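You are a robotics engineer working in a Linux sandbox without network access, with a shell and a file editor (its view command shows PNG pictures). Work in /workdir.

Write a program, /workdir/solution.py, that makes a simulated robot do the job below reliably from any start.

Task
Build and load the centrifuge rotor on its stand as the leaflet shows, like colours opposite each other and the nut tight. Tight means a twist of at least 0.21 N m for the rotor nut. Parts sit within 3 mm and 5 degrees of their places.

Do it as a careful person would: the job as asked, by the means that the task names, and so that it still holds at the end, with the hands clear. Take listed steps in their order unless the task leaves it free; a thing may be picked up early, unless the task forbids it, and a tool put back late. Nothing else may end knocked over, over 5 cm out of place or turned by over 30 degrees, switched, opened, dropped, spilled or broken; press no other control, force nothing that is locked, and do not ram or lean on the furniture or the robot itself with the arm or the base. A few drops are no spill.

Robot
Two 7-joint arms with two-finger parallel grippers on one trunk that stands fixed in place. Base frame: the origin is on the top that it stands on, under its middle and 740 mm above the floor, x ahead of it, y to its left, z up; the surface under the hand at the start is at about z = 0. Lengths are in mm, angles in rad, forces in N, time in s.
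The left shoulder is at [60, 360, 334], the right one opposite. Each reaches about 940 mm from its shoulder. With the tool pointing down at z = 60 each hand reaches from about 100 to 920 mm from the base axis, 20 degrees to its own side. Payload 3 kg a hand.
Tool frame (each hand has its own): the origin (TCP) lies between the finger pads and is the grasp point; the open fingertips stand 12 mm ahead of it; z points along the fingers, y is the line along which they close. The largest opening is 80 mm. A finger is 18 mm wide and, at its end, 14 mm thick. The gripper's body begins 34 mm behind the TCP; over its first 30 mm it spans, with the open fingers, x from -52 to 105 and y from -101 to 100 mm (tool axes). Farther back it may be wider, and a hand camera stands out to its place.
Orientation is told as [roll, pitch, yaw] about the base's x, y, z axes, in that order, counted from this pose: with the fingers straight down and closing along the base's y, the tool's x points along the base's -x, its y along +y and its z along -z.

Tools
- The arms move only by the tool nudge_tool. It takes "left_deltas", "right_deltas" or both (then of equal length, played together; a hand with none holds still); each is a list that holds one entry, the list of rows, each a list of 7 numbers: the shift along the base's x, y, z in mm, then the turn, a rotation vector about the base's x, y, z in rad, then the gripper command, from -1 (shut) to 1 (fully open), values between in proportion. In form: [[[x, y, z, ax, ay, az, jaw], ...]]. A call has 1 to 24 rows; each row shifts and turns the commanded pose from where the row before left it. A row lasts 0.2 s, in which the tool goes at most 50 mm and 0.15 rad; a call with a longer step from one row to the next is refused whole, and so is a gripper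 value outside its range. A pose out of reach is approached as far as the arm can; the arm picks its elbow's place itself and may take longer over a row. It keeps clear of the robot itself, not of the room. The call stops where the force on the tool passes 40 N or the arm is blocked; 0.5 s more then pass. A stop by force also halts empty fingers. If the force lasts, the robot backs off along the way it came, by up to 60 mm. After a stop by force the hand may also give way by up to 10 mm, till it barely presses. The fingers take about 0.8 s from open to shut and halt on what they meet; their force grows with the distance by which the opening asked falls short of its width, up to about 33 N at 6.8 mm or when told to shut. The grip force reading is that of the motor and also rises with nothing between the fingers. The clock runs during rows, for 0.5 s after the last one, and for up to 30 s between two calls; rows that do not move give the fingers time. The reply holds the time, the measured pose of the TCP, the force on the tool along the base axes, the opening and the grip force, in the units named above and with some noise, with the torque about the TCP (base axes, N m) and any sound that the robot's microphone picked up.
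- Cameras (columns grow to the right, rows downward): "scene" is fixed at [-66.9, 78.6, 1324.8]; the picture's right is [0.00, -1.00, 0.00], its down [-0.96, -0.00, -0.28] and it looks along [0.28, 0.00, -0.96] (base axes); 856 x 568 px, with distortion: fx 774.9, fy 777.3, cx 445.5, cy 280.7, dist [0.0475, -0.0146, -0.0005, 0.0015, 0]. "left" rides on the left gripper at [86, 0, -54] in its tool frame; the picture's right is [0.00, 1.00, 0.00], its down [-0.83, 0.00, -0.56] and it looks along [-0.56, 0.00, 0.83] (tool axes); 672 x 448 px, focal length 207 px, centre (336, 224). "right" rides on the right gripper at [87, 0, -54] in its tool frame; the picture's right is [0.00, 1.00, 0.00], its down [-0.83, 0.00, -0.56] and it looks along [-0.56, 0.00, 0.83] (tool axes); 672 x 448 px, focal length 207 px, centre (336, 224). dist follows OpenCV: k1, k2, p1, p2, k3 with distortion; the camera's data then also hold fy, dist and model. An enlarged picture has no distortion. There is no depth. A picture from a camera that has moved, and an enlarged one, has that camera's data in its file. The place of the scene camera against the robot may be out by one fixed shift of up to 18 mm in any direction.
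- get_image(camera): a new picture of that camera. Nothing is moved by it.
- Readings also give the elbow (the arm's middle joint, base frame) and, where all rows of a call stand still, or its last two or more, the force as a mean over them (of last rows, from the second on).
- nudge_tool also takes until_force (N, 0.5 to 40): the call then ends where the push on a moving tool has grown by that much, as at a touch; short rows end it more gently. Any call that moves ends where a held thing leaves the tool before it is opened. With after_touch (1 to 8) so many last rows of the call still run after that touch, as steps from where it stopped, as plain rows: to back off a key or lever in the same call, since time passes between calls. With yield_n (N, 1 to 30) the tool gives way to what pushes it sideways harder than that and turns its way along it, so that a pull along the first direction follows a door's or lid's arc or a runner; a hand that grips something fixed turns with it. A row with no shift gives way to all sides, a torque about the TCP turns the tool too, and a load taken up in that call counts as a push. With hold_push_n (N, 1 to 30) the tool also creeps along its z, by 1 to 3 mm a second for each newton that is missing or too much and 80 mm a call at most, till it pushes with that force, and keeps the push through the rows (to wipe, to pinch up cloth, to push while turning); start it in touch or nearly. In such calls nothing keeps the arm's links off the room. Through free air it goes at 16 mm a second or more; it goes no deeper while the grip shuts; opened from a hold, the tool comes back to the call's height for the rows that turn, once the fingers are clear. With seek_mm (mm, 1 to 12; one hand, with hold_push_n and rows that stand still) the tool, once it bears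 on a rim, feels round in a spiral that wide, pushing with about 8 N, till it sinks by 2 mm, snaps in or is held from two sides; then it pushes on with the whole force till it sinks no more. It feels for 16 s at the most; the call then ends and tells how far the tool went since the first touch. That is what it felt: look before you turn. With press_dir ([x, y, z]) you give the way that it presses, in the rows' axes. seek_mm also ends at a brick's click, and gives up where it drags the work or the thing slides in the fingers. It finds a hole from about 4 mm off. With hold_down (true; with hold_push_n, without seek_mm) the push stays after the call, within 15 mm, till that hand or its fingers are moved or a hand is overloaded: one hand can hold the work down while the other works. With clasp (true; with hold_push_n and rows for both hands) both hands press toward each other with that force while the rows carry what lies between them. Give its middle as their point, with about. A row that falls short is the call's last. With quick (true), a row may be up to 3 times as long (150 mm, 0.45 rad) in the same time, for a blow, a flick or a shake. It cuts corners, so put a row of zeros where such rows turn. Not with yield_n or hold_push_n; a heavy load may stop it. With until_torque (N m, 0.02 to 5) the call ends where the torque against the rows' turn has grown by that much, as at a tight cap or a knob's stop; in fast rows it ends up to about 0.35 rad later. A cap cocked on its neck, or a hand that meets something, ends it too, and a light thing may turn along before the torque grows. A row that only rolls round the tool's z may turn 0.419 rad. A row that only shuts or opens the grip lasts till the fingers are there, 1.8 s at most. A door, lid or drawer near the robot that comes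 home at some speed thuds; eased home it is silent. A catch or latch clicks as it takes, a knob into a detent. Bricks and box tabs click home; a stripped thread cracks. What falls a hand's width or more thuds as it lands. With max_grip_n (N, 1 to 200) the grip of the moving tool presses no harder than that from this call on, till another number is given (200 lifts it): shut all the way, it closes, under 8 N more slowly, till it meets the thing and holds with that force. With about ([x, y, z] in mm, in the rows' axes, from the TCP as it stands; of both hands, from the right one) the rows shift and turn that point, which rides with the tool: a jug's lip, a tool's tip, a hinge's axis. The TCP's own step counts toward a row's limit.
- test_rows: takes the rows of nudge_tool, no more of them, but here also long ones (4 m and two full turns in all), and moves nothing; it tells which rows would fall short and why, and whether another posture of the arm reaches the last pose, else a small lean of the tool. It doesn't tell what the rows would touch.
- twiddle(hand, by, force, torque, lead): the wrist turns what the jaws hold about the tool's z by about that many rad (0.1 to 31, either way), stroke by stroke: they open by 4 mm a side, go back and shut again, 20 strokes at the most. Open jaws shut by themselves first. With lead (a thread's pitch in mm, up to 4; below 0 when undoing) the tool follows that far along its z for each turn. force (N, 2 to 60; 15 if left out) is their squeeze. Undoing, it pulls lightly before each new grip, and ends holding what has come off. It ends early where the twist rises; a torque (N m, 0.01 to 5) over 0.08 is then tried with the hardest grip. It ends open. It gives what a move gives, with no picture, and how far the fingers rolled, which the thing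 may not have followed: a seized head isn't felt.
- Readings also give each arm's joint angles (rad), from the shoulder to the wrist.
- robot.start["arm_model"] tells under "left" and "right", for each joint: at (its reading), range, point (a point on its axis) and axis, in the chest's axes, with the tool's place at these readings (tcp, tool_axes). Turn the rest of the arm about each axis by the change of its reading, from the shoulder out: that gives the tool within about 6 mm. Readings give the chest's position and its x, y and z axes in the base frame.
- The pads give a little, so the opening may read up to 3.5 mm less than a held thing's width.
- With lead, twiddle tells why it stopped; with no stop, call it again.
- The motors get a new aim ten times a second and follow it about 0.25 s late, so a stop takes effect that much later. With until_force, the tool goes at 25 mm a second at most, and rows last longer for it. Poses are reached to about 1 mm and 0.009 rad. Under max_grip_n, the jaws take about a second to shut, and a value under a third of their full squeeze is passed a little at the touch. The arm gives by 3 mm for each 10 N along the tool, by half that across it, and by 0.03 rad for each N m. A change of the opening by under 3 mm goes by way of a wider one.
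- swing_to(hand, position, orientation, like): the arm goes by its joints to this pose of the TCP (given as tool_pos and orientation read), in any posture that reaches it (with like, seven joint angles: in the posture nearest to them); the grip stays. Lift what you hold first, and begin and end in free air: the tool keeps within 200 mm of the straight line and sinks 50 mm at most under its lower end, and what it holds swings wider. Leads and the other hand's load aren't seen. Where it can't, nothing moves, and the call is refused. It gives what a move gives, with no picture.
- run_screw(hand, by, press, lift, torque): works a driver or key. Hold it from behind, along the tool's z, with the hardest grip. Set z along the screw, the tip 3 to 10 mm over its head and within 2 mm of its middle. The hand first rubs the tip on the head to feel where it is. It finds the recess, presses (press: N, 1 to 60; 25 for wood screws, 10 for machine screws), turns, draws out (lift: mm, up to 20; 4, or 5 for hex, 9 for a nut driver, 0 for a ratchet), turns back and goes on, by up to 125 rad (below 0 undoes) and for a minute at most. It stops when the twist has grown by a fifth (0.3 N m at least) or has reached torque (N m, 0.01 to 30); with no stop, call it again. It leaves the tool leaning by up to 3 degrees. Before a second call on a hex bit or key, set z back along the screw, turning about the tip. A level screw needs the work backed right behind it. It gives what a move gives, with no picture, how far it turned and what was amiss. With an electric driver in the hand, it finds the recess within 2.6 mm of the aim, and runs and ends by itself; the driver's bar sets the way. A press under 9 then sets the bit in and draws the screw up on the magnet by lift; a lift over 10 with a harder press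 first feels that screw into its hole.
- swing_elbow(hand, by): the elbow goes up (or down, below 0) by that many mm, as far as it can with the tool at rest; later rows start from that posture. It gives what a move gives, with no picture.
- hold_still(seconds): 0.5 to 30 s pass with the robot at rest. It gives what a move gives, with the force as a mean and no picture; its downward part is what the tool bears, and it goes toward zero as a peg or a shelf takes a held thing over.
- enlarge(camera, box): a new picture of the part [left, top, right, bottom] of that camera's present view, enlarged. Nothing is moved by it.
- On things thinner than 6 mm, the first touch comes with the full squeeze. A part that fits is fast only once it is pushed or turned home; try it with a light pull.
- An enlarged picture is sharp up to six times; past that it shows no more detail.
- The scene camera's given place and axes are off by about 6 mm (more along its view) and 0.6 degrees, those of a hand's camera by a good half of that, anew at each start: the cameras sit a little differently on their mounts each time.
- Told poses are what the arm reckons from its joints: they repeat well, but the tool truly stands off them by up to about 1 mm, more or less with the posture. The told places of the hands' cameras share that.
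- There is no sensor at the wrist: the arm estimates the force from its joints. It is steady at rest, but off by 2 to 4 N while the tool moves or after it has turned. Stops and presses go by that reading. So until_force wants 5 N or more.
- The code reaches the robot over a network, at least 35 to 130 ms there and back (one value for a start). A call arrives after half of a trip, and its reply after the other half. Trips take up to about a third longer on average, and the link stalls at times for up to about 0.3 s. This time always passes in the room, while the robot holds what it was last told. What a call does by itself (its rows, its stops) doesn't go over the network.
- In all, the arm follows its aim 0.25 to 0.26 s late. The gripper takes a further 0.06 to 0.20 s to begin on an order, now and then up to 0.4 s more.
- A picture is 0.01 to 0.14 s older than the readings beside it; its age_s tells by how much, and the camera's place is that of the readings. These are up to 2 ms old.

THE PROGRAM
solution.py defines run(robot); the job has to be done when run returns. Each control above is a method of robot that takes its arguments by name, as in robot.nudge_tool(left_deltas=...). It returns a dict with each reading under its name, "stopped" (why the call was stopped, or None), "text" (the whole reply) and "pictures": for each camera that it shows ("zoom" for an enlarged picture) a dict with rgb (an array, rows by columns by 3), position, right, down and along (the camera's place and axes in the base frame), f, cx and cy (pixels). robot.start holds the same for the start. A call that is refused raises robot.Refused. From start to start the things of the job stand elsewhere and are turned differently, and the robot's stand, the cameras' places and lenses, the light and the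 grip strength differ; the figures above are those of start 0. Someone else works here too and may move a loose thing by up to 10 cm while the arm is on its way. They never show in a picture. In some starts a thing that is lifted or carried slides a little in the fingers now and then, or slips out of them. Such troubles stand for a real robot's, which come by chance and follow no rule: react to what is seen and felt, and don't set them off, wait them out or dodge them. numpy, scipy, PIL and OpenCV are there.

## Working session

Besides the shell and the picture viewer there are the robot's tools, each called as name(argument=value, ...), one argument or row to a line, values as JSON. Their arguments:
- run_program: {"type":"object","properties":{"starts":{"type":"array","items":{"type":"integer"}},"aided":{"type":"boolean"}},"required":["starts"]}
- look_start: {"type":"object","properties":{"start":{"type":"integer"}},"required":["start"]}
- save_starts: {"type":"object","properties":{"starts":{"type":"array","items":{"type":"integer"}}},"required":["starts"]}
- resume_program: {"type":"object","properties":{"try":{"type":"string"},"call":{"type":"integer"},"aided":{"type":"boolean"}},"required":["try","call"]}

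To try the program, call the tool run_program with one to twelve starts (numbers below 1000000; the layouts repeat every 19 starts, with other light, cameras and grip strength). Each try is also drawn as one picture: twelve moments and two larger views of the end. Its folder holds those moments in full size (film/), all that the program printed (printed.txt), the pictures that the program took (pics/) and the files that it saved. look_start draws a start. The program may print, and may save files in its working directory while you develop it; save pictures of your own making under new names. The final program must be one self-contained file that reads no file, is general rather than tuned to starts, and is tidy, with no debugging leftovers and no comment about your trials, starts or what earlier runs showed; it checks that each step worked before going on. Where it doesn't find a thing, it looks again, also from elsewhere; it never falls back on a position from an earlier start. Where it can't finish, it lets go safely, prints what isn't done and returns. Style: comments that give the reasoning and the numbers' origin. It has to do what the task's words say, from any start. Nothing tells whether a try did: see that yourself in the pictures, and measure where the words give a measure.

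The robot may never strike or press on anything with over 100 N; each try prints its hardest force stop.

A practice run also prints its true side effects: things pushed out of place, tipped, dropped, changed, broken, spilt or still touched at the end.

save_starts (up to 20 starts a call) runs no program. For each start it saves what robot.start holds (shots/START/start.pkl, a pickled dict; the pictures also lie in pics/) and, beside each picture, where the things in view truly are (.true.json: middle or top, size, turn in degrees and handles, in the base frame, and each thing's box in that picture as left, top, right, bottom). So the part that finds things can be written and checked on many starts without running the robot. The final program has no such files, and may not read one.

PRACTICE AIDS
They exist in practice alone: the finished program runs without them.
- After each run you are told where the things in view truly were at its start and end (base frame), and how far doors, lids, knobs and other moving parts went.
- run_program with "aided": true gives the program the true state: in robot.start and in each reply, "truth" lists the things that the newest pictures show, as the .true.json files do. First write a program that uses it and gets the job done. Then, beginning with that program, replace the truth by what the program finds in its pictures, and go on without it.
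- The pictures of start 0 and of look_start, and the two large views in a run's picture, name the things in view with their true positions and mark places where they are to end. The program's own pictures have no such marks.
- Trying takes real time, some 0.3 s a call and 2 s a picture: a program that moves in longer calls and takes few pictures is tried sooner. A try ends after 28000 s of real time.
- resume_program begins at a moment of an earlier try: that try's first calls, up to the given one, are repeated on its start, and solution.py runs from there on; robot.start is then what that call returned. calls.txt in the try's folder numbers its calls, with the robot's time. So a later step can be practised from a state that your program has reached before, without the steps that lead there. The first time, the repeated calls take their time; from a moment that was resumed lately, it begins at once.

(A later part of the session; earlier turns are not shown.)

```bash
cd /workdir && cat src/30_vision.py src/40_bench.py
```

```text
# ------------------------------------------------------------------------------------------------
# Vision: fitting a part's outline to a picture
# ------------------------------------------------------------------------------------------------

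def sample(image, pixels):
    """The image's values at (column, row) places, channels last; 0 outside it."""
    flat = pixels.reshape(-1, 2).astype(np.float32)
    padded = np.concatenate([flat, np.zeros((-len(flat) % 1024 or 1024, 2), np.float32)]).reshape(-1, 1024, 2)
    values = cv2.remap(image, np.clip(padded, -9, 9999), None, cv2.INTER_LINEAR)
    values = values.reshape(len(padded) * 1024, -1)
    return values[:len(flat)].reshape(*pixels.shape[:-1], values.shape[1])


class View:
    """A picture with its camera, set right by the camera's error on its mount (shift, turn)."""

    def __init__(self, picture, mount=np.zeros(6)):
        axes = np.column_stack([picture["right"], picture["down"], picture["along"]])
        self.told = np.array(picture["position"], float), Rotation.from_matrix(axes).as_matrix()
        self.rgb, self.f = picture["rgb"], picture["f"]
        self.centre = np.array([picture["cx"], picture["cy"]]) - 0.5  # told from the pixel's corner
        self.size = np.array(self.rgb.shape[1::-1])
        self.clear = np.pad(np.ones(self.size[::-1] - 6, np.uint8), 3)  # pixels that can be used
        self.fields = {}
        self.remount(mount)

    def remount(self, mount):
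        position, axes = self.told
        self.eye, self.axes = position + axes @ mount[:3], axes @ turn(mount[3:])

    def project(self, points):
        seen = (points - self.eye) @ self.axes
        return self.centre + self.f * seen[..., :2] / np.maximum(seen[..., 2:], 1e-3)

    def scale(self, points):
        """Pixels to the mm at these points."""
        return self.f / np.maximum((points - self.eye) @ self.axes[:, 2], 1e-3)

    def shows(self, pixels):
        return sample(self.clear, pixels)[..., 0] > 0

    def across(self, points, tangents):
        """Pixels of edge points, and the edges' normals there."""
        pixels = self.project(points)
        return pixels, unit(self.project(points + 0.1 * tangents) - pixels)[..., ::-1] * [-1, 1]

    def tone(self):
        """Log brightness, so that an edge counts alike in light and shade; the 25 tames noise in black."""
        return cv2.GaussianBlur(np.log(self.rgb.astype(np.float32) + 25), (0, 0), 1.0)

    def ridges(self):
        """Thin edges as (cos, sin) of twice their normal's angle, weighed by how they stand out of the grain."""
        dx, dy = cv2.Sobel(self.tone, cv2.CV_32F, 1, 0) / 8, cv2.Sobel(self.tone, cv2.CV_32F, 0, 1) / 8
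        xx, xy, yy = (dx * dx).sum(-1), (dx * dy).sum(-1), (dy * dy).sum(-1)
        double, strength = np.arctan2(2 * xy, xx - yy), np.sqrt(xx + yy)
        normal = np.stack([np.cos(double / 2), np.sin(double / 2)], -1)
        grid = np.indices(strength.shape)[::-1].transpose(1, 2, 0)
        crest = ((strength >= sample(strength, grid + normal)[..., 0])
                 & (strength > sample(strength, grid - normal)[..., 0]))
        grain = max(np.median(strength), 0.002)
        weight = crest * np.clip((strength - 2 * grain) / (strength + grain), 0, 1)
        return np.stack([weight * np.cos(double), weight * np.sin(double)], -1).astype(np.float32)

    def agreement(self, points, tangents, blur):
        """For each edge point: about 1 on an edge that runs its way, 0 on none, below 0 on one across."""
        if blur not in self.fields:  # scaled so that a line peaks at 1
            self.fields[blur] = cv2.GaussianBlur(self.ridges * self.clear[..., None], (0, 0), blur) * np.float32(2.5 * blur)
        pixels, normal = self.across(points, tangents)
        found, (nx, ny) = sample(self.fields[blur], pixels), np.moveaxis(normal, -1, 0)
        return np.clip(found[..., 0] * (nx * nx - ny * ny) + found[..., 1] * 2 * nx * ny, -1, 1)

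    def snap(self, pixels, normal, reach):
        """The nearest strong edge within about `reach` px along each normal, and its strength."""
        offsets = np.arange(-int(2 * reach) - 3, int(2 * reach) + 4) * 0.5
        line = pixels[:, None] + normal[:, None] * offsets[:, None]
        aside = normal[:, None, ::-1] * [-1.5, 1.5]
        tone = sum(sample(self.tone, line + k * aside) for k in (-1, 0, 1)) / 3
        slope = length(tone[:, 2:] - tone[:, :-2])
        before, here, after, offsets = slope[:, :-2], slope[:, 1:-1], slope[:, 2:], offsets[2:-2]
        merit = np.where((here > before) & (here >= after), np.sqrt(here) * np.exp(-0.7 * (offsets / reach) ** 2), 0)
        best = np.arange(len(pixels)), merit.argmax(1)
        bend = np.minimum(before[best] - 2 * here[best] + after[best], -1e-9)
        found = merit[best] > 0
        shift = np.where(found, offsets[best[1]] + 0.25 * (before[best] - after[best]) / bend, 0)
        return pixels + normal * shift[:, None], np.where(found, here[best], 0)


def shifts(*vectors):
    """Freedoms of a fit, each as the largest twist (shift, turn) to be expected: these shift."""
    return [np.concatenate([v, np.zeros(3)]) for v in vectors]


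def turns(*vectors):
    """Freedoms of a fit that turn about its pivot."""
    return [np.concatenate([np.zeros(3), v]) for v in vectors]


class Marks:
    """Points of a part's outline paired with the edges next to them in one view."""

    def __init__(self, view, part, outline, reach):
        points, tangents = outline
        pixels, self.normal = view.across(part.at(points), tangents @ part.axes.T)
        self.edge, strength = view.snap(pixels, self.normal, reach)
        self.view, self.points, self.soft = view, points, reach / 3
        self.weight = np.clip(strength / 0.05, 0, 1) * view.shows(pixels)  # a slope of 5 % a pixel counts fully

    def misses(self, part, soft=None):
        """Pixels between outline and edges, flattened (Cauchy) so that wrong pairs hardly pull."""
        soft = soft or self.soft
        miss = ((self.view.project(part.at(self.points)) - self.edge) * self.normal).sum(-1)
        return self.weight * np.sign(miss) * soft * np.sqrt(np.log1p((miss / soft) ** 2))


def search(part, views, freedoms, others, pivot):
    """The pose within the freedoms whose outline agrees best with the views, and how well.

    Rounds of random tries close in on it, while the edges are blurred less and less.
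    """
    rng, freedoms, drawn = np.random.default_rng(0), np.array(freedoms), []
    for view in views:
        points, tangents = part.outline(view, others)
        every = len(points) * len(views) // 400 + 1
        if len(points) >= 25:
            drawn.append((view, part.at(points[::every]) - pivot, tangents[::every] @ part.axes.T))
    if not drawn:
        return part, 0.0
    # How many pixels each freedom spans tells how many tries it takes, and how fine they can be.
    spans = np.mean([[length(view.project(pivot + arms + f[:3] + np.cross(f[3:], arms)) - view.project(pivot + arms)).mean()
                      for f in freedoms] for view, arms, _ in drawn], 0) + 1e-3
    volume = np.prod(2 * np.maximum(spans, 2))
    tries = rng.uniform(-1, 1, (int(np.clip(volume, 100, 2500)), len(spans)))
    tries[0] = 0
    blur = max(2.0, round(1.2 * (volume / len(tries)) ** (1 / len(spans))))

    def rate(twists):
        rotation = np.swapaxes(turn(twists[:, 3:]), 1, 2)
        return np.hstack([view.agreement(pivot + twists[:, None, :3] + arms @ rotation, tangents @ rotation, blur)
                          for view, arms, tangents in drawn]).mean(1)

    while True:
        score = batched(rate, tries @ freedoms, 200)
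        leaders = tries[np.argsort(-score)[:3 * 2 ** min(len(spans) - 1, 3)]]
        if blur <= 1.5:
            return part.moved(leaders[0] @ freedoms, pivot), float(score.max())
        tries = np.repeat(leaders, 24, 0)
        tries += rng.normal(0, 1, tries.shape) * np.minimum(0.7 * blur / spans, 0.3)
        tries, blur = np.clip(np.vstack([leaders, tries]), -1.1, 1.1), max(1.5, blur * 0.65)


def settle(part, view, freedoms, others, pivot, reaches=(4, 3, 2, 2)):
    """Pull the outline onto the nearest edges. A light spring holds what the picture leaves open."""
    outline, amounts, freedoms = part.outline(view, others), np.zeros(len(freedoms)), np.array(freedoms)
    if len(outline[0]) < 10:
        return part
    for reach in reaches:
        marks = Marks(view, part.moved(amounts @ freedoms, pivot), outline, reach)
        amounts = least_squares(lambda a: np.concatenate([marks.misses(part.moved(a @ freedoms, pivot)), 2 * a]),
                                amounts, max_nfev=8).x
    return part.moved(amounts @ freedoms, pivot)


def likeness(part, view, others=()):
    """How well the picture bears out the part at this pose: 1 if every edge is there, about 0 by chance."""
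    points, tangents = part.outline(view, others)
    if len(points) < 10:
        return 0.0
    return float(view.agreement(part.at(points), tangents @ part.axes.T, 1.5).mean()) / part.kind.crisp


def fit(part, view, freedoms, others=(), pivot=None, fine=()):
    """The part as the view shows it, and their likeness. Freedoms in `fine` are too small to need a search."""
    pivot = part.top if pivot is None else pivot
    found, _ = search(part, [view], freedoms, others, pivot)
    pivot = found.at((pivot - part.position) @ part.axes)
    found = settle(found, view, [*freedoms, *fine], others, pivot)
    return found, likeness(found, view, others)


# ------------------------------------------------------------------------------------------------
# The bench: what stands where
# ------------------------------------------------------------------------------------------------

def outside(excess):
    """Signed distance from a box or cylinder, given how far a point is past each of its bounds."""
    return length(np.maximum(excess, 0)) + np.minimum(excess.max(-1), 0)


class Bench:
    """All that an arm must keep clear of, besides the other arm."""

    def __init__(self, start):
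        self.stand, self.loose, self.fitted = None, [], []
        # The camera pole on the trunk with its foot, neck and clamp, measured in hand camera pictures,
        # and the scene camera. The foot has the 8 mm added by which the robot shuns it.
        # Cylinders are (middle, axis, radius, half length).
        self.posts = [(28 * UP, UP, 59, 28), (68 * UP, UP, 44, 16), (np.array([-18, 0, 700.0]), UP, 20, 620),
                      (np.array(start["pictures"]["scene"]["position"]), UP, 90, 90)]
        self.clamp = (np.array([-26, 0, 96.0]), np.eye(3), np.array([95, 28, 12]))  # (middle, axes, half sizes)
        # Till the survey is done: the kit is under 160 mm high, the leaflet behind it under 270,
        # and a wall may stand 200 mm from the left shoulder.
        self.boxes = [(np.array([350, 0, 0.0]), np.eye(3), np.array([200, 900, 160])),
                      (np.array([700, 0, 0.0]), np.eye(3), np.array([120, 900, 270]))]
        self.shoulders = np.array([start["arm_model"][name]["point"][0][:2] for name in ("left", "right")])
        self.walls = np.array([900.0, self.shoulders[0, 1] + 200])
        self.rack, self.clutter = [], None
        self.mishaps = []  # where the hands were when something went wrong
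        self.missed = []   # tops of parts that a survey showed, but that no hand could find or get at

    def of(self, kind):
        return [part for part in self.loose if part.kind is kind]

    def has_room(self, part):
        """Whether a part can be there at all: its axis must not run through an arm's foot or something else."""
        axis = part.at(np.outer([0.2, 0.6, 1], part.kind.height * UP))
        if length(axis[:, None, :2] - self.shoulders).min() < 70:
            return False
        return self.gap(axis, np.zeros(3), table=False) > 0.7 * part.kind.radius or part.kind is TUBE

    def place_rack(self):
        """The tubes' stand, 88 by 48 by 65 mm, is where two tubes are 48 mm apart."""
        feet = [tube.position * (1, 1, 0) for tube in self.of(TUBE) if not tube.lying]
        if len(feet) == 2 and abs(length(feet[0] - feet[1]) - 48) < 12:
            self.rack = [(np.mean(feet, 0), turn(bearing(feet[0] - feet[1]) * UP), np.array([45, 25, 66]))]

    def screens(self, part):
        """All that may hide something of a part."""
        things = [self.stand, *self.fitted, *self.loose]
        return ([thing for thing in things if thing.kind is not part.kind or length(thing.top - part.top) > 12]
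                + [Part(screen(Block(-half, half)), middle, axes) for middle, axes, half in self.rack])

    def foot_gap(self, centres, radii):
        """Least distance of balls from the zones round the arms' feet, which the robot refuses to enter.

        As test_rows shows, a foot is 73 mm in radius and 140 high and is shunned by up to 37 mm.
        """
        aside = length(centres[..., None, :2] - self.shoulders).min(-1)
        return (outside(np.stack([aside - 73, centres[..., 2] - 140], -1)) - 37 - radii).min(-1)

    def gap(self, centres, radii, without=(), table=True):
        """Least distance between the balls along the last axis of `centres` and the things here."""
        posts, boxes = list(self.posts), [self.clamp, *self.boxes, *self.rack]
        for part in [*self.loose, *self.fitted] + ([self.stand] if self.stand else []):
            if part not in without:
                posts += [(part.at((x, y, (z0 + z1) / 2)), part.axes[:, 2], r, (z1 - z0) / 2)
                          for x, y, r, z0, z1 in part.kind.hull]
        if self.stand:
            boxes.append((self.stand.position, self.stand.axes, np.array([70, 70, 12])))
        distance = (self.walls - centres[..., :2]).min(-1)
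        if table:
            distance = np.minimum(distance, centres[..., 2])
        low, high = centres.reshape(-1, 3).min(0), centres.reshape(-1, 3).max(0)
        for middle, axis, radius, half in posts:
            if length(middle - np.clip(middle, low, high)) < radius + half + radii.max() + 50:
                offset = centres - middle
                along = offset @ axis
                aside = np.sqrt(np.maximum((offset ** 2).sum(-1) - along ** 2, 0))
                distance = np.minimum(distance, outside(np.stack([aside - radius, np.abs(along) - half], -1)))
        for middle, axes, half in boxes:
            distance = np.minimum(distance, outside(np.abs((centres - middle) @ axes) - half))
        if self.clutter is not None:
            distance = np.minimum(distance, self.clutter(centres))
        return (distance - radii).min(-1)
```

```bash
cd /workdir && cat src/45_survey.py
```

```text
# ------------------------------------------------------------------------------------------------
# Survey: finding things in wide pictures of the hand cameras
# ------------------------------------------------------------------------------------------------

CELL = 3.0  # about what a pixel of a wide picture covers at the far side of the bench


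def grid(low, high):
    """Points on the bench top, CELL apart."""
    return np.stack(np.meshgrid(*(np.arange(a, b, CELL) for a, b in zip(low, high)), [0.0], indexing="ij"), -1)[:, :, 0]


def patch(reach):
    """A square grid with a point at its very middle."""
    reach = CELL * np.ceil(reach / CELL)
    return grid((-reach, -reach), (reach + 1, reach + 1))


GROUND = grid((-80, -780), (800, 780))  # all that the two hands can reach

# Colours as ranges of log(red / green), log(blue / green) and log brightness, each less that of
# the blue-grey mat, which takes out a camera's cast and exposure. Neutral grey is (0.13, -0.12).
COLOURS = {
    "mat": [((-0.1, 0.08), (-0.08, 0.1), (-1.0, 1.0))],
    "grey": [((0.06, 0.25), (-0.25, 0.0), (-0.6, 2.0))],
    "black": [((0.065, 0.25), (-0.25, 0.1), (-3.0, -0.3)), ((-0.1, 0.25), (-0.25, 0.15), (-3.0, -0.85))],
    "teal": [((-0.6, -0.1), (-0.2, 0.1), (-2.0, 1.0))],
    "gold": [((0.1, 0.65), (-2.0, -0.35), (-2.0, 1.5))],
    "red": [((0.45, 3.0), (-0.3, 0.2), (-3.0, 1.0))],
    "green": [((-2.0, -0.12), (-3.0, -0.45), (-3.0, 1.0))],
    "purple": [((0.3, 1.0), (0.3, 1.0), (-2.0, 1.0))],
}


class Overview(View):
    """A wide picture, with the robot's own parts masked and the rest sorted by colour."""

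    def __init__(self, picture, mount, robot_balls):
        super().__init__(dict(picture, rgb=picture["rgb"][:283]), mount)  # the camera's own fingers begin at this row
        sphere = unit(np.array(list(itertools.product((-1, -0.3, 0.3, 1), repeat=3))))
        for ball in robot_balls:
            if (ball[:3] - self.eye) @ self.axes[:, 2] > ball[3]:
                rim = np.clip(self.project(ball[:3] + ball[3] * sphere), -5000, 5000)
                cv2.fillConvexPoly(self.clear, cv2.convexHull(rim.astype(np.int32)), 0)
        tone = np.log(cv2.GaussianBlur(self.rgb.astype(np.float32), (0, 0), 0.8) + 10)
        hue = np.dstack([tone[..., 0] - tone[..., 1], tone[..., 2] - tone[..., 1], tone.mean(-1)])
        # The mat is the bluest thing that covers much of the picture.
        seen = hue[self.clear > 0][::7]
        self.hue = hue - np.median(seen[np.abs(seen[:, 1] - np.percentile(seen[:, 1], 88)) < 0.04], 0)

    def coloured(self, colour):
        """Two channels: where the colour is seen, and where anything is."""
        inside = np.any([np.all((self.hue > low) & (self.hue < high), -1)
                         for low, high in map(np.transpose, COLOURS[colour])], 0)
        return np.dstack([inside * self.clear, self.clear]).astype(np.float32)


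def votes(views, colour, points):
    """For a grid of points: how many views show the colour there, and how many see them at all."""
    return np.moveaxis(sum(sample(view.coloured(colour), view.project(points)) for view in views), -1, 0)


def contrast(shown, seen, inside, border):
    """At each cell: the colour's share inside a template, less its share in the template's border."""
    kernels = [(mask / mask.sum()).astype(np.float32) for mask in (inside, border)]
    shares = [cv2.filter2D(shown, -1, k) / (cv2.filter2D(seen, -1, k) + 0.2) for k in kernels]
    return shares[0] - shares[1]


def peaks(scores, ground, least, apart, most):
    """The best places in a stack of maps, `apart` from each other, as (score, map's number, point)."""
    best, found = scores.max(0), []
    while len(found) < most and best.max() > least:
        cell = np.unravel_index(best.argmax(), best.shape)
        found.append((best[cell], scores[:, cell[0], cell[1]].argmax(), ground[cell]))
        best[length(ground - ground[cell]) < apart] = -1
    return found


def resting(kind, lying):
    """The poses in which a part may rest at the origin: upright, or on its side with its top round there."""
    if not lying:
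        yaws = np.arange(0, np.pi / 2, 0.13) if kind.square else [0.0]
        return [Part(kind, kind.rest * UP, turn(yaw * UP)) for yaw in yaws]
    return [Part(kind, kind.radius * UP - (kind.height - 11.5) * axes[:, 2], axes)
            for axes in turn(np.outer(YAWS, UP)) @ turn((np.pi / 2 - kind.slope) * Y)]


def spot(kind, views, ground=GROUND, mishaps=()):
    """Upright parts of a kind or, given the places of mishaps, lying ones, as (merit, Part). A true one's merit is about 1.

    Colour proposes: at each height the part's section should have it, and a border round that not.
    The likeness of the outline, drawn into every view, is the other half of the merit.
    """
    lying = len(mishaps) > 0
    poses, levels = resting(kind, lying), [kind.radius] if lying else kind.rest + np.array(kind.levels)
    scores = np.zeros((len(poses), *ground.shape[:2]))
    for z in levels:
        shown, seen = votes(views, kind.colour, ground + z * UP)
        points = patch((kind.height if lying else kind.reach) + 12) + (z - 2) * UP
        for score, pose in zip(scores, poses):
            section = pose.holds(points) & ((points - pose.position) @ pose.axes[:, 2] > kind.levels[0] - 7)
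            section = section if kind.square else ndimage.binary_fill_holes(section)
            border = ndimage.binary_dilation(section, iterations=3) & ~ndimage.binary_dilation(section)
            score += contrast(shown, seen, section, border) / len(levels)
    if lying:  # parts topple or fall next to a hand, so even a faint one there is worth a close look
        scores += 0.25 * (scores > 0.1) - length(ground[..., None, :2] - np.array(mishaps)[:, :2]).min(-1) / 1000
    # A lying tube shows its colour at the cap alone, which doesn't tell which way it points.
    swing = (np.pi if kind is TUBE else 0.2) if lying else 0.1 * kind.square
    found, freedoms = [], shifts(9 * X, 9 * Y) + (turns(swing * UP) if swing else [])
    for score, number, point in peaks(scores, ground, 0.15, 30, 16):
        part = Part(kind, point + poses[number].position, poses[number].axes)
        part, like = search(part, views, freedoms, (), part.at((kind.height - 5 * lying) * UP))
        found.append((score + like, part))
    return found


def leaflets(views, left_wall):
    """Boxes for the leaflets: sheets 420 by 297 mm that lean back by 27 degrees, found by their foot."""
    shown, seen = votes(views, "grey", GROUND) * (GROUND[..., 1] < left_wall - 10)  # the wall is grey too
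    yaws, scores = np.linspace(-0.2, 0.2, 17), []
    for yaw in yaws:
        depth, aside, _ = np.moveaxis(patch(240) @ turn(yaw * UP), -1, 0)
        sheet = (depth > 0) & (depth < 15) & (np.abs(aside) < 210)
        scores.append(contrast(shown, seen, sheet, (np.abs(depth) < 15) & (np.abs(aside) < 235) & ~sheet))
    boxes = []
    for _, number, foot in peaks(np.array(scores), GROUND, 0.6, 420, 2):
        axes = turn(yaws[number] * UP) @ turn(np.radians(27) * Y)
        boxes.append((foot + axes @ [70, 0, 150], axes, np.array([70, 220, 150])))
    return boxes


def walls(views):
    """The x of the wall behind and the y of the one on the left: where the mat ends."""
    shown, seen = votes(views, "mat", GROUND)
    mat = ndimage.binary_opening(shown > 0.6 * seen + 0.3, iterations=3)
    return GROUND[mat][:, :2].max(0)


def clutter(views, bench):
    """Distances from the things that the bench doesn't list (cartons, another kit), on a 3D grid.

    From the ground up, a place is taken as filled till the mat shows through it. The tallest
    carton has 75 mm. Scraps under 2 cm are shadows, or corners that no view sees into.
    """
    heights = np.arange(0, 200, 15.0)
    filled = np.zeros((*GROUND.shape[:2], len(heights)), bool)
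    taken = (GROUND[..., 0] > 150) & (bench.gap(GROUND[..., None, :] + 10 * UP, np.zeros(1), table=False) > 20)
    for level, z in enumerate(heights[heights < 80]):
        shown, seen = votes(views, "mat", GROUND + z * UP)
        filled[..., level] = taken = ndimage.binary_opening(taken & (shown < 0.25 * seen), iterations=3)
    distance = ndimage.distance_transform_edt(~filled, sampling=(CELL, CELL, 15)) - 8  # levels are 15 apart
    return lambda points: ndimage.map_coordinates(
        distance, np.moveaxis((points - GROUND[0, 0]) / (CELL, CELL, 15), -1, 0), order=1, mode="nearest")


def survey(views, bench, wanted):
    """Fill the bench in from wide pictures. wanted tells how many parts of each kind are loose, big kinds first."""

    def doubt(pair):
        merit, part = pair
        return 0.15 * sum(length(part.top - top) < 15 for top in bench.missed) - merit

    bench.loose, bench.clutter, bench.walls = [], None, walls(views)
    bench.boxes = leaflets(views, bench.walls[1])
    for kind, count in wanted.items():
        found = spot(kind, views) if count else []
        if count and kind.slope and bench.mishaps:
            found += spot(kind, views, mishaps=bench.mishaps)
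        for merit, part in sorted(found, key=doubt):
            if merit > 0.55 and len(bench.of(kind)) < count and bench.has_room(part):
                bench.loose.append(part)
    bench.place_rack()
    bench.clutter = clutter(views, bench)


def strangers(view, bench, middle):
    """Loose parts that a view shows near a point, where the bench lists none."""
    ground = grid(middle[:2] - 170, middle[:2] + 170)
    return [part for kind in {part.kind for part in bench.loose} for merit, part in spot(kind, [view], ground)
            if merit > 0.9 and bench.has_room(part) and view.shows(view.project(part.corners())).mean() > 0.7
            and all(length(part.position - known.position) > 15 for known in bench.of(kind))]
```

```bash
cd /workdir && cat src/50_arm.py src/60_plan.py
```

```text
# ------------------------------------------------------------------------------------------------
# Arms: kinematics, shape and motion
# ------------------------------------------------------------------------------------------------

FINGERTIP = 12.0  # the fingertips stand this far ahead of the TCP

# The shut fingers in the tool frame: 18 wide, 14 thick at the tip and thicker toward the root.
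FINGERS = np.vstack([rod((x, s * 7, 5), (x, s * 7, -5), 7, 10) for s in (1, -1) for x in (3, -3)]
                    + [rod((0, s * 12, -18), (0, s * 17, -30), 10, 14) for s in (1, -1)])


def finger_balls(opening):
    """The fingers at an opening (or at a stack of them)."""
    return FINGERS + np.multiply.outer(opening / 2, np.sign(FINGERS) * [0, 1, 0, 0])


# The gripper in the tool frame, from its stated extent and a side picture: body, the box on its
# back, camera with its stalk, and wrist flange.
GRIPPER = np.vstack(
    [rod((s * x, -88, z), (s * x, 88, z), r, 18) for s in (1, -1) for x, z, r in
     ((9, -48, 14), (16, -68, 16), (16, -86, 16))]
    + [rod((-42, y, -50), (-42, y, -72), 11, 11) for y in (7, -7)]
    + [rod((86, 0, -54), (86, 0, -54), 22, 1), rod((65, 0, -68), (32, 0, -87), 10, 15),
       rod((0, -62, -118), (0, 62, -118), 32, 32), rod((0, 0, -130), (0, 0, -170), 46, 20)])


def carried(balls, position, axes):
    """Centres of balls that ride on a pose (or on a stack of poses)."""
    return position[..., None, :] + balls[..., :3] @ np.swapaxes(axes, -1, -2)


class Chain:
    """One arm's kinematics, from robot.start, and its links as balls. Postures may be stacked."""

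    def __init__(self, start, name):
        model, chest = start["arm_model"][name], np.array(start["chest position"])
        self.side = 1 if name == "left" else -1
        self.at, self.range = np.array(model["at"]), np.array(model["range"])
        self.axis, self.point = unit(np.array(model["axis"])), np.array(model["point"]) + chest
        self.tcp = np.array(model["tcp"]) + chest
        self.tool = Rotation.from_matrix(np.array(model["tool_axes"]).T).as_matrix()
        self.shoulder = self.point[0]

        # Link sizes are read off the pictures. The arms mirror each other, so the housings that
        # stand out along joints 2, 4 and 6 change sides.
        shoulder, upper, elbow, wrist = self.point[1:5]
        out2, out4, out6 = -self.side * self.axis[[1, 3, 5]]
        upper = shoulder + 170 * unit(upper - shoulder)
        back = self.axis[4] * np.sign(self.axis[4] @ (elbow - wrist))
        foot = shoulder - 274 * UP

        def tool(*point):
            return self.tcp + self.tool @ point

        rods = [(0, foot - 85 * X, foot, 72), (0, foot, shoulder - 180 * UP, 62),
                (1, shoulder - 170 * UP, shoulder - 68 * out2, 60), (2, shoulder + 68 * out2, upper, 60),
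                (3, upper, elbow + 50 * out4, 60), (4, elbow - 52 * out4, wrist + 270 * back, 60),
                (5, wrist + 270 * back, wrist + 215 * back, 55),
                (5, wrist + 200 * back + 60 * out6, wrist + 60 * back + 90 * out6, 36),
                (5, wrist + 85 * out6, wrist + 30 * out6, 47), (6, wrist - 10 * out6, tool(0, 0, -207), 48),
                (6, tool(0, 0, -245), tool(0, 0, -170), 46), (7, tool(0, 0, -160), tool(0, 0, -125), 46),
                (7, tool(0, -74, -66), tool(0, 74, -66), 34), (7, tool(0, -62, -112), tool(0, 62, -112), 32),
                (7, tool(87, 0, -54), tool(30, 0, -85), 20), (7, tool(-30, 0, -60), tool(-30, 0, -60), 24),
                (7, tool(0, -52, -12), tool(0, 52, -12), 18)]
        strings = [rod(a, b, r, 0.75 * r) for _, a, b, r in rods]
        self.link = np.concatenate([[link] * len(s) for (link, *_), s in zip(rods, strings)])
        self.centre, self.radius = np.vstack(strings)[:, :3], np.vstack(strings)[:, 3]

    def frames(self, q):
        """Rotation and shift of links 0 to 7 against where they were at the start."""
        q = np.asarray(q, float)
        rotations = [np.broadcast_to(np.eye(3), (*q.shape[:-1], 3, 3))]
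        shifts = [np.zeros((*q.shape[:-1], 3))]
        for i in range(7):
            cross, angle = np.cross(np.eye(3), self.axis[i]), (q[..., i] - self.at[i])[..., None, None]
            joint = np.eye(3) + np.sin(angle) * cross + (1 - np.cos(angle)) * (cross @ cross)
            shifts.append(shifts[-1] + apply(rotations[-1], self.point[i] - joint @ self.point[i]))
            rotations.append(rotations[-1] @ joint)
        return np.stack(rotations, -3), np.stack(shifts, -2)

    def pose(self, q):
        rotation, shift = self.frames(q)
        return rotation[..., 7, :, :] @ self.tcp + shift[..., 7, :], rotation[..., 7, :, :] @ self.tool

    def balls(self, q):
        rotation, shift = self.frames(q)
        return apply(rotation[..., self.link, :, :], self.centre) + shift[..., self.link, :]

    def mid_links(self, q):
        """Centres and radii of the balls between shoulder and gripper."""
        links = (self.link >= 3) & (self.link <= 6)
        return self.balls(q)[..., links, :], self.radius[links]

    def solve(self, position, axes, seed, rounds=40):
        """The posture for a pose, by least joint motion from seed, which is how nudge_tool moves too."""
        q, lever = np.array(seed, float), 300.0  # a radian counts as much as 300 mm
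        for _ in range(rounds):
            rotation, shift = self.frames(q)
            tcp = rotation[..., 7, :, :] @ self.tcp + shift[..., 7, :]
            miss = np.concatenate(
                [position - tcp, lever * turn_between(rotation[..., 7, :, :] @ self.tool, axes)], -1)
            size = length(miss)
            if size.max() < 0.05:
                break
            axis = apply(rotation[..., :7, :, :], self.axis)
            point = apply(rotation[..., :7, :, :], self.point) + shift[..., :7, :]
            jacobian = np.concatenate([np.cross(axis, tcp[..., None, :] - point), lever * axis], -1)
            step = miss * np.minimum(1, 80 / np.maximum(size, 1e-9))[..., None]
            damped = np.swapaxes(jacobian, -1, -2) @ jacobian + 25 * np.eye(6)
            q += (jacobian @ np.linalg.solve(damped, step[..., None]))[..., 0]
        return q, size < 0.5

    def slack(self, q):
        """Distance to the nearest joint stop. An elbow straighter than 0.7 rad counts as at its stop."""
        stops = np.minimum(q - self.range[:, 0], self.range[:, 1] - q).min(-1)
        return np.minimum(stops, q[..., 3] - 0.7)

    def roll_left(self, q):
        """How far the last joint can still turn the tool clockwise, as seen from behind it."""
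        return self.range[6, 1] - q[..., 6] if self.axis[6] @ self.tool[:, 2] > 0 else q[..., 6] - self.range[6, 0]

    def plain(self, position, axes):
        """A seed for the plain posture: elbow up, and the arm in the upright plane through the tool."""
        way = bearing(position - self.shoulder)
        roll = wrap(self.side * (bearing(-axes[..., 0]) - way) - self.range[6].mean()) + self.range[6].mean()
        seed = np.zeros((*roll.shape, 7)) + [0, 0, 0, 2.3, 0, 0.85, 0]
        seed[..., 0], seed[..., 6] = -self.side * way, roll
        return seed

    def parked(self, work):
        """Upper arm upright and the hand high ahead; the shoulder shows its slim side to `work`."""
        way = work - self.shoulder
        twist = -self.side * bearing(way) if length(way[:2]) < 350 else 0.0
        return np.array([twist, 0, -twist, 1.35, 0, np.pi - 1.35, 0])


def gap(a, a_radius, b, b_radius):
    """Least distance between two sets of balls."""
    square = (a ** 2).sum(-1)[..., :, None] + (b ** 2).sum(-1)[..., None, :] - 2 * a @ np.swapaxes(b, -1, -2)
    return (np.sqrt(np.maximum(square, 0)) - a_radius[:, None] - b_radius).min((-1, -2))


class Hand:
    """One arm with its gripper and camera. Its attributes follow the newest readings."""

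    def __init__(self, robot, name):
        self.robot, self.name, self.chain = robot, name, Chain(robot.start, name)
        self.mount = np.zeros(6)  # the camera's error on its mount, in its own axes
        self.other = None         # the other Hand
        self.held = None          # the Part in the fingers, posed in the tool frame
        self.read(robot.start)
        self.opening = min(self.width, 80.0)  # the opening asked for
        self.lens = robot.start["pictures"][name]
        eye, axes = View(self.lens).told
        self.camera = (eye - self.position) @ self.axes, self.axes.T @ axes

    def read(self, reply):
        self.position = np.array(reply[self.name + "_tool_pos"], float)
        self.axes = Rotation.from_euler("xyz", reply[self.name + "_orientation"]).as_matrix() @ tool_axes(0)
        self.q = np.array(reply[self.name + "_joint angles"], float)
        self.width = reply[self.name + "_gripper_width"]
        if self.held and (self.width < 2 * self.held.kind.radius - 9 or "left the tool" in (reply["stopped"] or "")):
            name, self.held = self.held.kind.name, None
            raise Setback(f"the {name} has slipped out of the fingers")
        return reply

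    def rows(self, rows, **options):
        rows = [[*map(float, row), float(self.opening / 40 - 1)] for row in rows]
        return self.read(self.robot.nudge_tool(**{self.name + "_deltas": [rows]}, **options))

    def rest(self):
        """Let the arm settle, so that the readings hold for a picture taken next."""
        return self.rows(np.zeros((1, 6)))

    def jaws(self, opening):
        self.opening = float(np.clip(opening, 0, 80))
        self.rest()

    def shut_on(self, kind):
        """Shut the fingers on a part's top round. The pads give, so the opening reads up to 3.5 mm less."""
        self.jaws(0)
        if not -4.5 < self.width - 2 * kind.radius < 1.5:
            raise Setback(f"the fingers did not close on the {kind.name}")

    def glide(self, position, axes=None, step=20.0, **options):
        """Move in a straight line and let the arm settle. Returns why it was stopped, if it was."""
        change = np.concatenate([position - self.position,
                                 np.zeros(3) if axes is None else turn_between(self.axes, axes)])
        count = max(1, int(np.ceil(length(change[:3]) / step)), int(np.ceil(length(change[3:]) / 0.1)))
        rows = [change / count] * count + [np.zeros(6)]
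        for first in range(0, len(rows), 24):
            stopped = self.rows(rows[first:first + 24], **options)["stopped"]
            if stopped:
                return stopped
        return None

    def move(self, position, axes=None, step=20.0):
        """A glide through free air, which has to arrive.

        Rows count from the commanded pose, which a push leaves some mm off the true one: a second glide mends that.
        """
        for _ in range(2):
            stopped = self.glide(position, axes, step)
            if stopped:
                raise Setback(f"the {self.name} hand was stopped ({stopped})")
            if length(self.position - position) < 4:
                return
        raise Setback(f"the {self.name} hand did not arrive")

    def swing(self, goal, depth=0):
        """Go straight in joint space. What swing_to refuses is tried in halves, and a refused quarter by a glide."""
        position, axes = self.chain.pose(goal)
        angles = Rotation.from_matrix(axes @ tool_axes(0).T).as_euler("xyz")
        try:
            reply = self.read(self.robot.swing_to(hand=self.name, position=position.tolist(),
                                                  orientation=angles.tolist(), like=goal.tolist()))
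        except self.robot.Refused:
            if depth >= 2:
                return self.move(position, axes)
            self.swing((self.q + goal) / 2, depth + 1)
            return self.swing(goal, depth + 1)
        short = length(self.position - position) > 8
        if reply["stopped"] or short and depth > 2:
            raise Setback(f"the {self.name} arm did not arrive ({reply['stopped'] or 'it fell short'})")
        if short:
            self.swing(goal, 3)

    def placed(self, picture):
        """The picture with its camera's place reckoned from the tool's.

        The told place is off by some 1.5 mm along the base's axes, which is no error of the mount.
        """
        return dict(picture, position=self.position + self.axes @ self.camera[0])

    def wide(self):
        arms = [np.column_stack([hand.chain.balls(hand.q), hand.chain.radius]) for hand in (self, self.other)]
        return Overview(self.placed(self.robot.get_image(camera=self.name)["pictures"][self.name]), self.mount,
                        np.vstack([arms[0][self.chain.link <= 5], arms[1]]))

    def fingers(self):
        """The fingers as a thing that hides edges, with 1 mm to spare all round."""
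        y = self.width / 2 - 1
        return Part(screen(Block((-10, y, -34), (10, y + 18, 13)), Block((-10, -y - 18, -34), (10, -y, 13))),
                    self.position, self.axes)

    def load(self):
        """The held part where it is now."""
        return Part(self.held.kind, self.position + self.axes @ self.held.position, self.axes @ self.held.axes)

    def take(self, part):
        """Note a part, posed in the base frame, as the one in the fingers."""
        self.held = Part(part.kind, (part.position - self.position) @ self.axes, self.axes.T @ part.axes)

    def pose_for(self, position, axes):
        """The tool's pose (or poses) that put the held part at this one."""
        tool = axes @ self.held.axes.T
        return position - tool @ self.held.position, tool

    def zoom(self, points, margin):
        """An enlarged picture of these points and `margin` mm around them."""
        right, down, along = (self.axes @ self.camera[1]).T
        whole = View(self.placed(dict(self.lens, right=right, down=down, along=along)), self.mount)
        points = np.reshape(points, (-1, 3))
        pixels, pad = whole.project(points), margin * whole.scale(points)[:, None]
        low, high = (pixels - pad).min(0), (pixels + pad).max(0)
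        half = whole.size / 2 * np.clip(((high - low) / whole.size).max(), 1 / 6, 0.95)  # sharp up to 6 times
        middle = np.clip((low + high) / 2, half, whole.size - half)
        box = [int(v) for v in (*(middle - half), *(middle + half))]
        return View(self.placed(self.robot.enlarge(camera=self.name, box=box)["pictures"]["zoom"]), self.mount)


# ------------------------------------------------------------------------------------------------
# Planning: postures and paths that keep clear of the room and of the robot
# ------------------------------------------------------------------------------------------------

ROOM_GAP = 15.0   # kept from things on the way: the survey is good to a few mm, a path to about 10
ROBOT_GAP = 10.0  # the robot itself halts where an arm's balls are some 3 mm from its own shoulder
OTHER_ARM = 15.0  # and this much sooner at the other arm
JOINT_SLACK = 0.03


def robot_gap(hand, q, other_q):
    """Least distance of the arm from its own shoulder and from the other arm."""
    chain, other = hand.chain, hand.other.chain
    balls, near, far = chain.balls(q), chain.link <= 2, chain.link >= 5
    return np.minimum(gap(balls[..., near, :], chain.radius[near], balls[..., far, :], chain.radius[far]),
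                      gap(balls, chain.radius, other.balls(other_q), other.radius) - OTHER_ARM)


def route(hand, goal, bench, rng):
    """Postures from the present one to `goal`, each reached from the last in a straight joint move."""
    chain, other = hand.chain, hand.other.chain
    gripper = np.vstack([GRIPPER, finger_balls(hand.width)])
    load = hand.held.balls() if hand.held else gripper[-1:]

    def margins(q):
        """Gaps from the room, from the feet, of the load from the arms, between the arms; joint slack; less the lean."""
        position, axes = chain.pose(q)
        own = chain.mid_links(q), (carried(gripper, position, axes), gripper[:, 3])
        borne = carried(load, position, axes), load[:, 3]
        upper = chain.link <= 4
        arms = (chain.balls(q)[..., upper, :], chain.radius[upper]), (other.balls(hand.other.q), other.radius)
        return np.stack([np.min([bench.gap(*balls) for balls in (*own, borne)], 0),
                         np.min([bench.foot_gap(*balls) for balls in own], 0),
                         np.min([gap(*borne, *balls) for balls in arms], 0),
                         robot_gap(hand, q, hand.other.q), chain.slack(q), -lean(-axes[..., 2])], -1)

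    # Tight ends loosen a demand only next to themselves. The tool leans by 1 rad, or little more than at an end.
    ends = np.array([hand.q, goal])
    wanted = np.array([ROOM_GAP, ROBOT_GAP, ROOM_GAP, ROBOT_GAP, JOINT_SLACK, min(-1, margins(ends)[:, -1].min() - 0.2)])
    lack = np.maximum(wanted - margins(ends) + [2, 1, 1, 2, 0.01, 0.02], 0)

    def free(a, b):
        q = np.linspace(a, b, int(np.abs(b - a).max() / 0.035) + 2)
        nearness = np.clip(2 - np.abs(q[:, None] - ends).max(-1) / 0.25, 0, 1)
        return bool(np.all(margins(q) >= wanted - (nearness[..., None] * lack).max(1)))

    def pruned(path):
        kept = [0]
        while kept[-1] < len(path) - 1:
            kept.append(next(j for j in range(len(path) - 1, kept[-1], -1)
                             if j == kept[-1] + 1 or free(path[kept[-1]], path[j])))
        return [path[j] for j in kept[1:]]

    # Mostly it is enough to rise at both ends.
    position, axes = chain.pose(ends)
    for height in (0, 150, 220, 290, 360):
        raised, found = chain.solve(np.maximum(position, [-np.inf, -np.inf, height]), axes, ends)
        path = [ends[0], *raised, goal]
        if found.all() and all(free(a, b) for a, b in zip(path, path[1:])):
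            return pruned(path)
    # Else two random trees grow from the ends till they meet (RRT-Connect).
    trees = [([ends[0]], [None]), ([ends[1]], [None])]

    def grow(tree, aim):
        nodes, parents = tree
        nearest = int(length(np.array(nodes) - aim).argmin())
        way = aim - nodes[nearest]
        node = nodes[nearest] + way * min(1, 0.5 / max(length(way), 1e-9))
        if not free(nodes[nearest], node):
            return None
        nodes.append(node)
        parents.append(nearest)
        return node

    def branch(tree):
        index, nodes = len(tree[0]) - 1, []
        while index is not None:
            nodes.append(tree[0][index])
            index = tree[1][index]
        return nodes

    for attempt in range(3000):
        mine, theirs = trees[attempt % 2], trees[1 - attempt % 2]
        aim = ends[0] + rng.uniform(-0.1, 1.1) * (ends[1] - ends[0]) + rng.normal(0, rng.choice([0.3, 0.8]), 7)
        node = reached = grow(mine, aim)
        while reached is not None:
            reached = grow(theirs, node)
            if reached is not None and np.allclose(reached, node):
                return pruned(branch(trees[0])[::-1] + branch(trees[1])[1:])
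    raise Setback(f"no clear path for the {hand.name} arm")


def travel(hand, goal, bench, rng):
    """Go to a posture. Long legs are cut up, so that swing_to stays on the path that was checked."""
    if np.abs(goal - hand.q).max() < 0.02:
        return
    for stop in route(hand, goal, bench, rng):
        pieces = int(np.ceil((np.abs(stop - hand.q) / [0.9, 0.7, 0.9, 0.7, 0.9, 0.9, 2.5]).max()))
        for posture in np.linspace(hand.q, stop, pieces + 1)[1:]:
            hand.swing(posture)


def worry(value, least, easy):
    """A cost that is 0 from `easy` up, 1 at `least` and infinite below."""
    return np.where(value < least, np.inf, np.clip((easy - value) / (easy - least), 0, 1) ** 2)


def postures(hand, stations, axes, extra, bench, rng, wild):
    """Cost the ways in which an arm can pass straight through each row of TCP stations.

    stations is (ways, points, 3), axes (ways, 3, 3) and extra a cost that each way comes with.
    Plain postures are tried, or, with `wild`, a thousand with the elbow or wrist swung round:
    only those reach the ground next to a shoulder. Returns costs, way numbers and postures.
    """
    chain, way = hand.chain, np.arange(len(stations))
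    if wild:
        liking = np.exp(extra.min() - extra)
        way = rng.choice(way, 1000, p=liking / liking.sum())
    q = chain.plain(stations[way, 0], axes[way])
    if wild:
        swivel, flip = rng.normal(0, 0.7, len(way)), rng.uniform(-2.8, 2.8, len(way)) * (rng.random(len(way)) < 0.6)
        q += np.outer(swivel, [1, 0, -1, 0, 0, 0, 0]) + np.outer(flip, [0, 0, 0, 0, 1, 0, -1])
        q += rng.normal(0, 0.25, q.shape)
        q[:, 5] -= 0.3 * np.abs(flip)
    path = []
    for i in range(stations.shape[1]):
        q, found = chain.solve(stations[way, i], axes[way], q)
        if i == 0:
            q = wrap(q - chain.range.mean(1)) + chain.range.mean(1)
        keep = found & (chain.slack(q) >= JOINT_SLACK)
        way, q, path = way[keep], q[keep], [p[keep] for p in (*path, q)]
        if not len(way):
            return np.zeros(0), way, None
    path = np.stack(path, 1)
    other_q = hand.other.chain.parked(stations[0, 0])
    oddness = np.abs(path[:, 0] - chain.plain(stations[way, 0], axes[way])) @ [0.3, 0, 0.3, 0, 0.8, 0, 0]
    links = chain.mid_links(path)
    cost = (extra[way] + oddness + 0.05 * path[:, 0, 6] ** 2 + 1.5 * worry(chain.slack(path).min(1), JOINT_SLACK, 0.3)
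            + 3 * worry(batched(lambda q: robot_gap(hand, q, other_q), path, 30).min(1), ROBOT_GAP, 40)
            + 3 * worry(bench.gap(*links).min(1), ROOM_GAP, 50) + 3 * worry(bench.foot_gap(*links).min(1), 0, 15))
    return cost, way, path


Way = collections.namedtuple("Way", "hand number postures cost")


def choose(hands, stations, axes, extra, bench, rng):
    """The cheapest Way, with its postures at the stations, or None if there is no way at all."""
    usable = np.flatnonzero(np.isfinite(extra))
    best, lowest = None, np.inf
    for wild in (False, True, True) if len(usable) else ():
        for hand in hands:
            cost, way, path = postures(hand, stations[usable], axes[usable], extra[usable], bench, rng, wild)
            if len(cost) and cost.min() < lowest:
                lowest = cost.min()
                best = Way(hand, usable[way[cost.argmin()]], path[cost.argmin()], lowest)
        if lowest < extra[usable].min() + 1.2:  # an odd posture would hardly do better
            break
    return best
```

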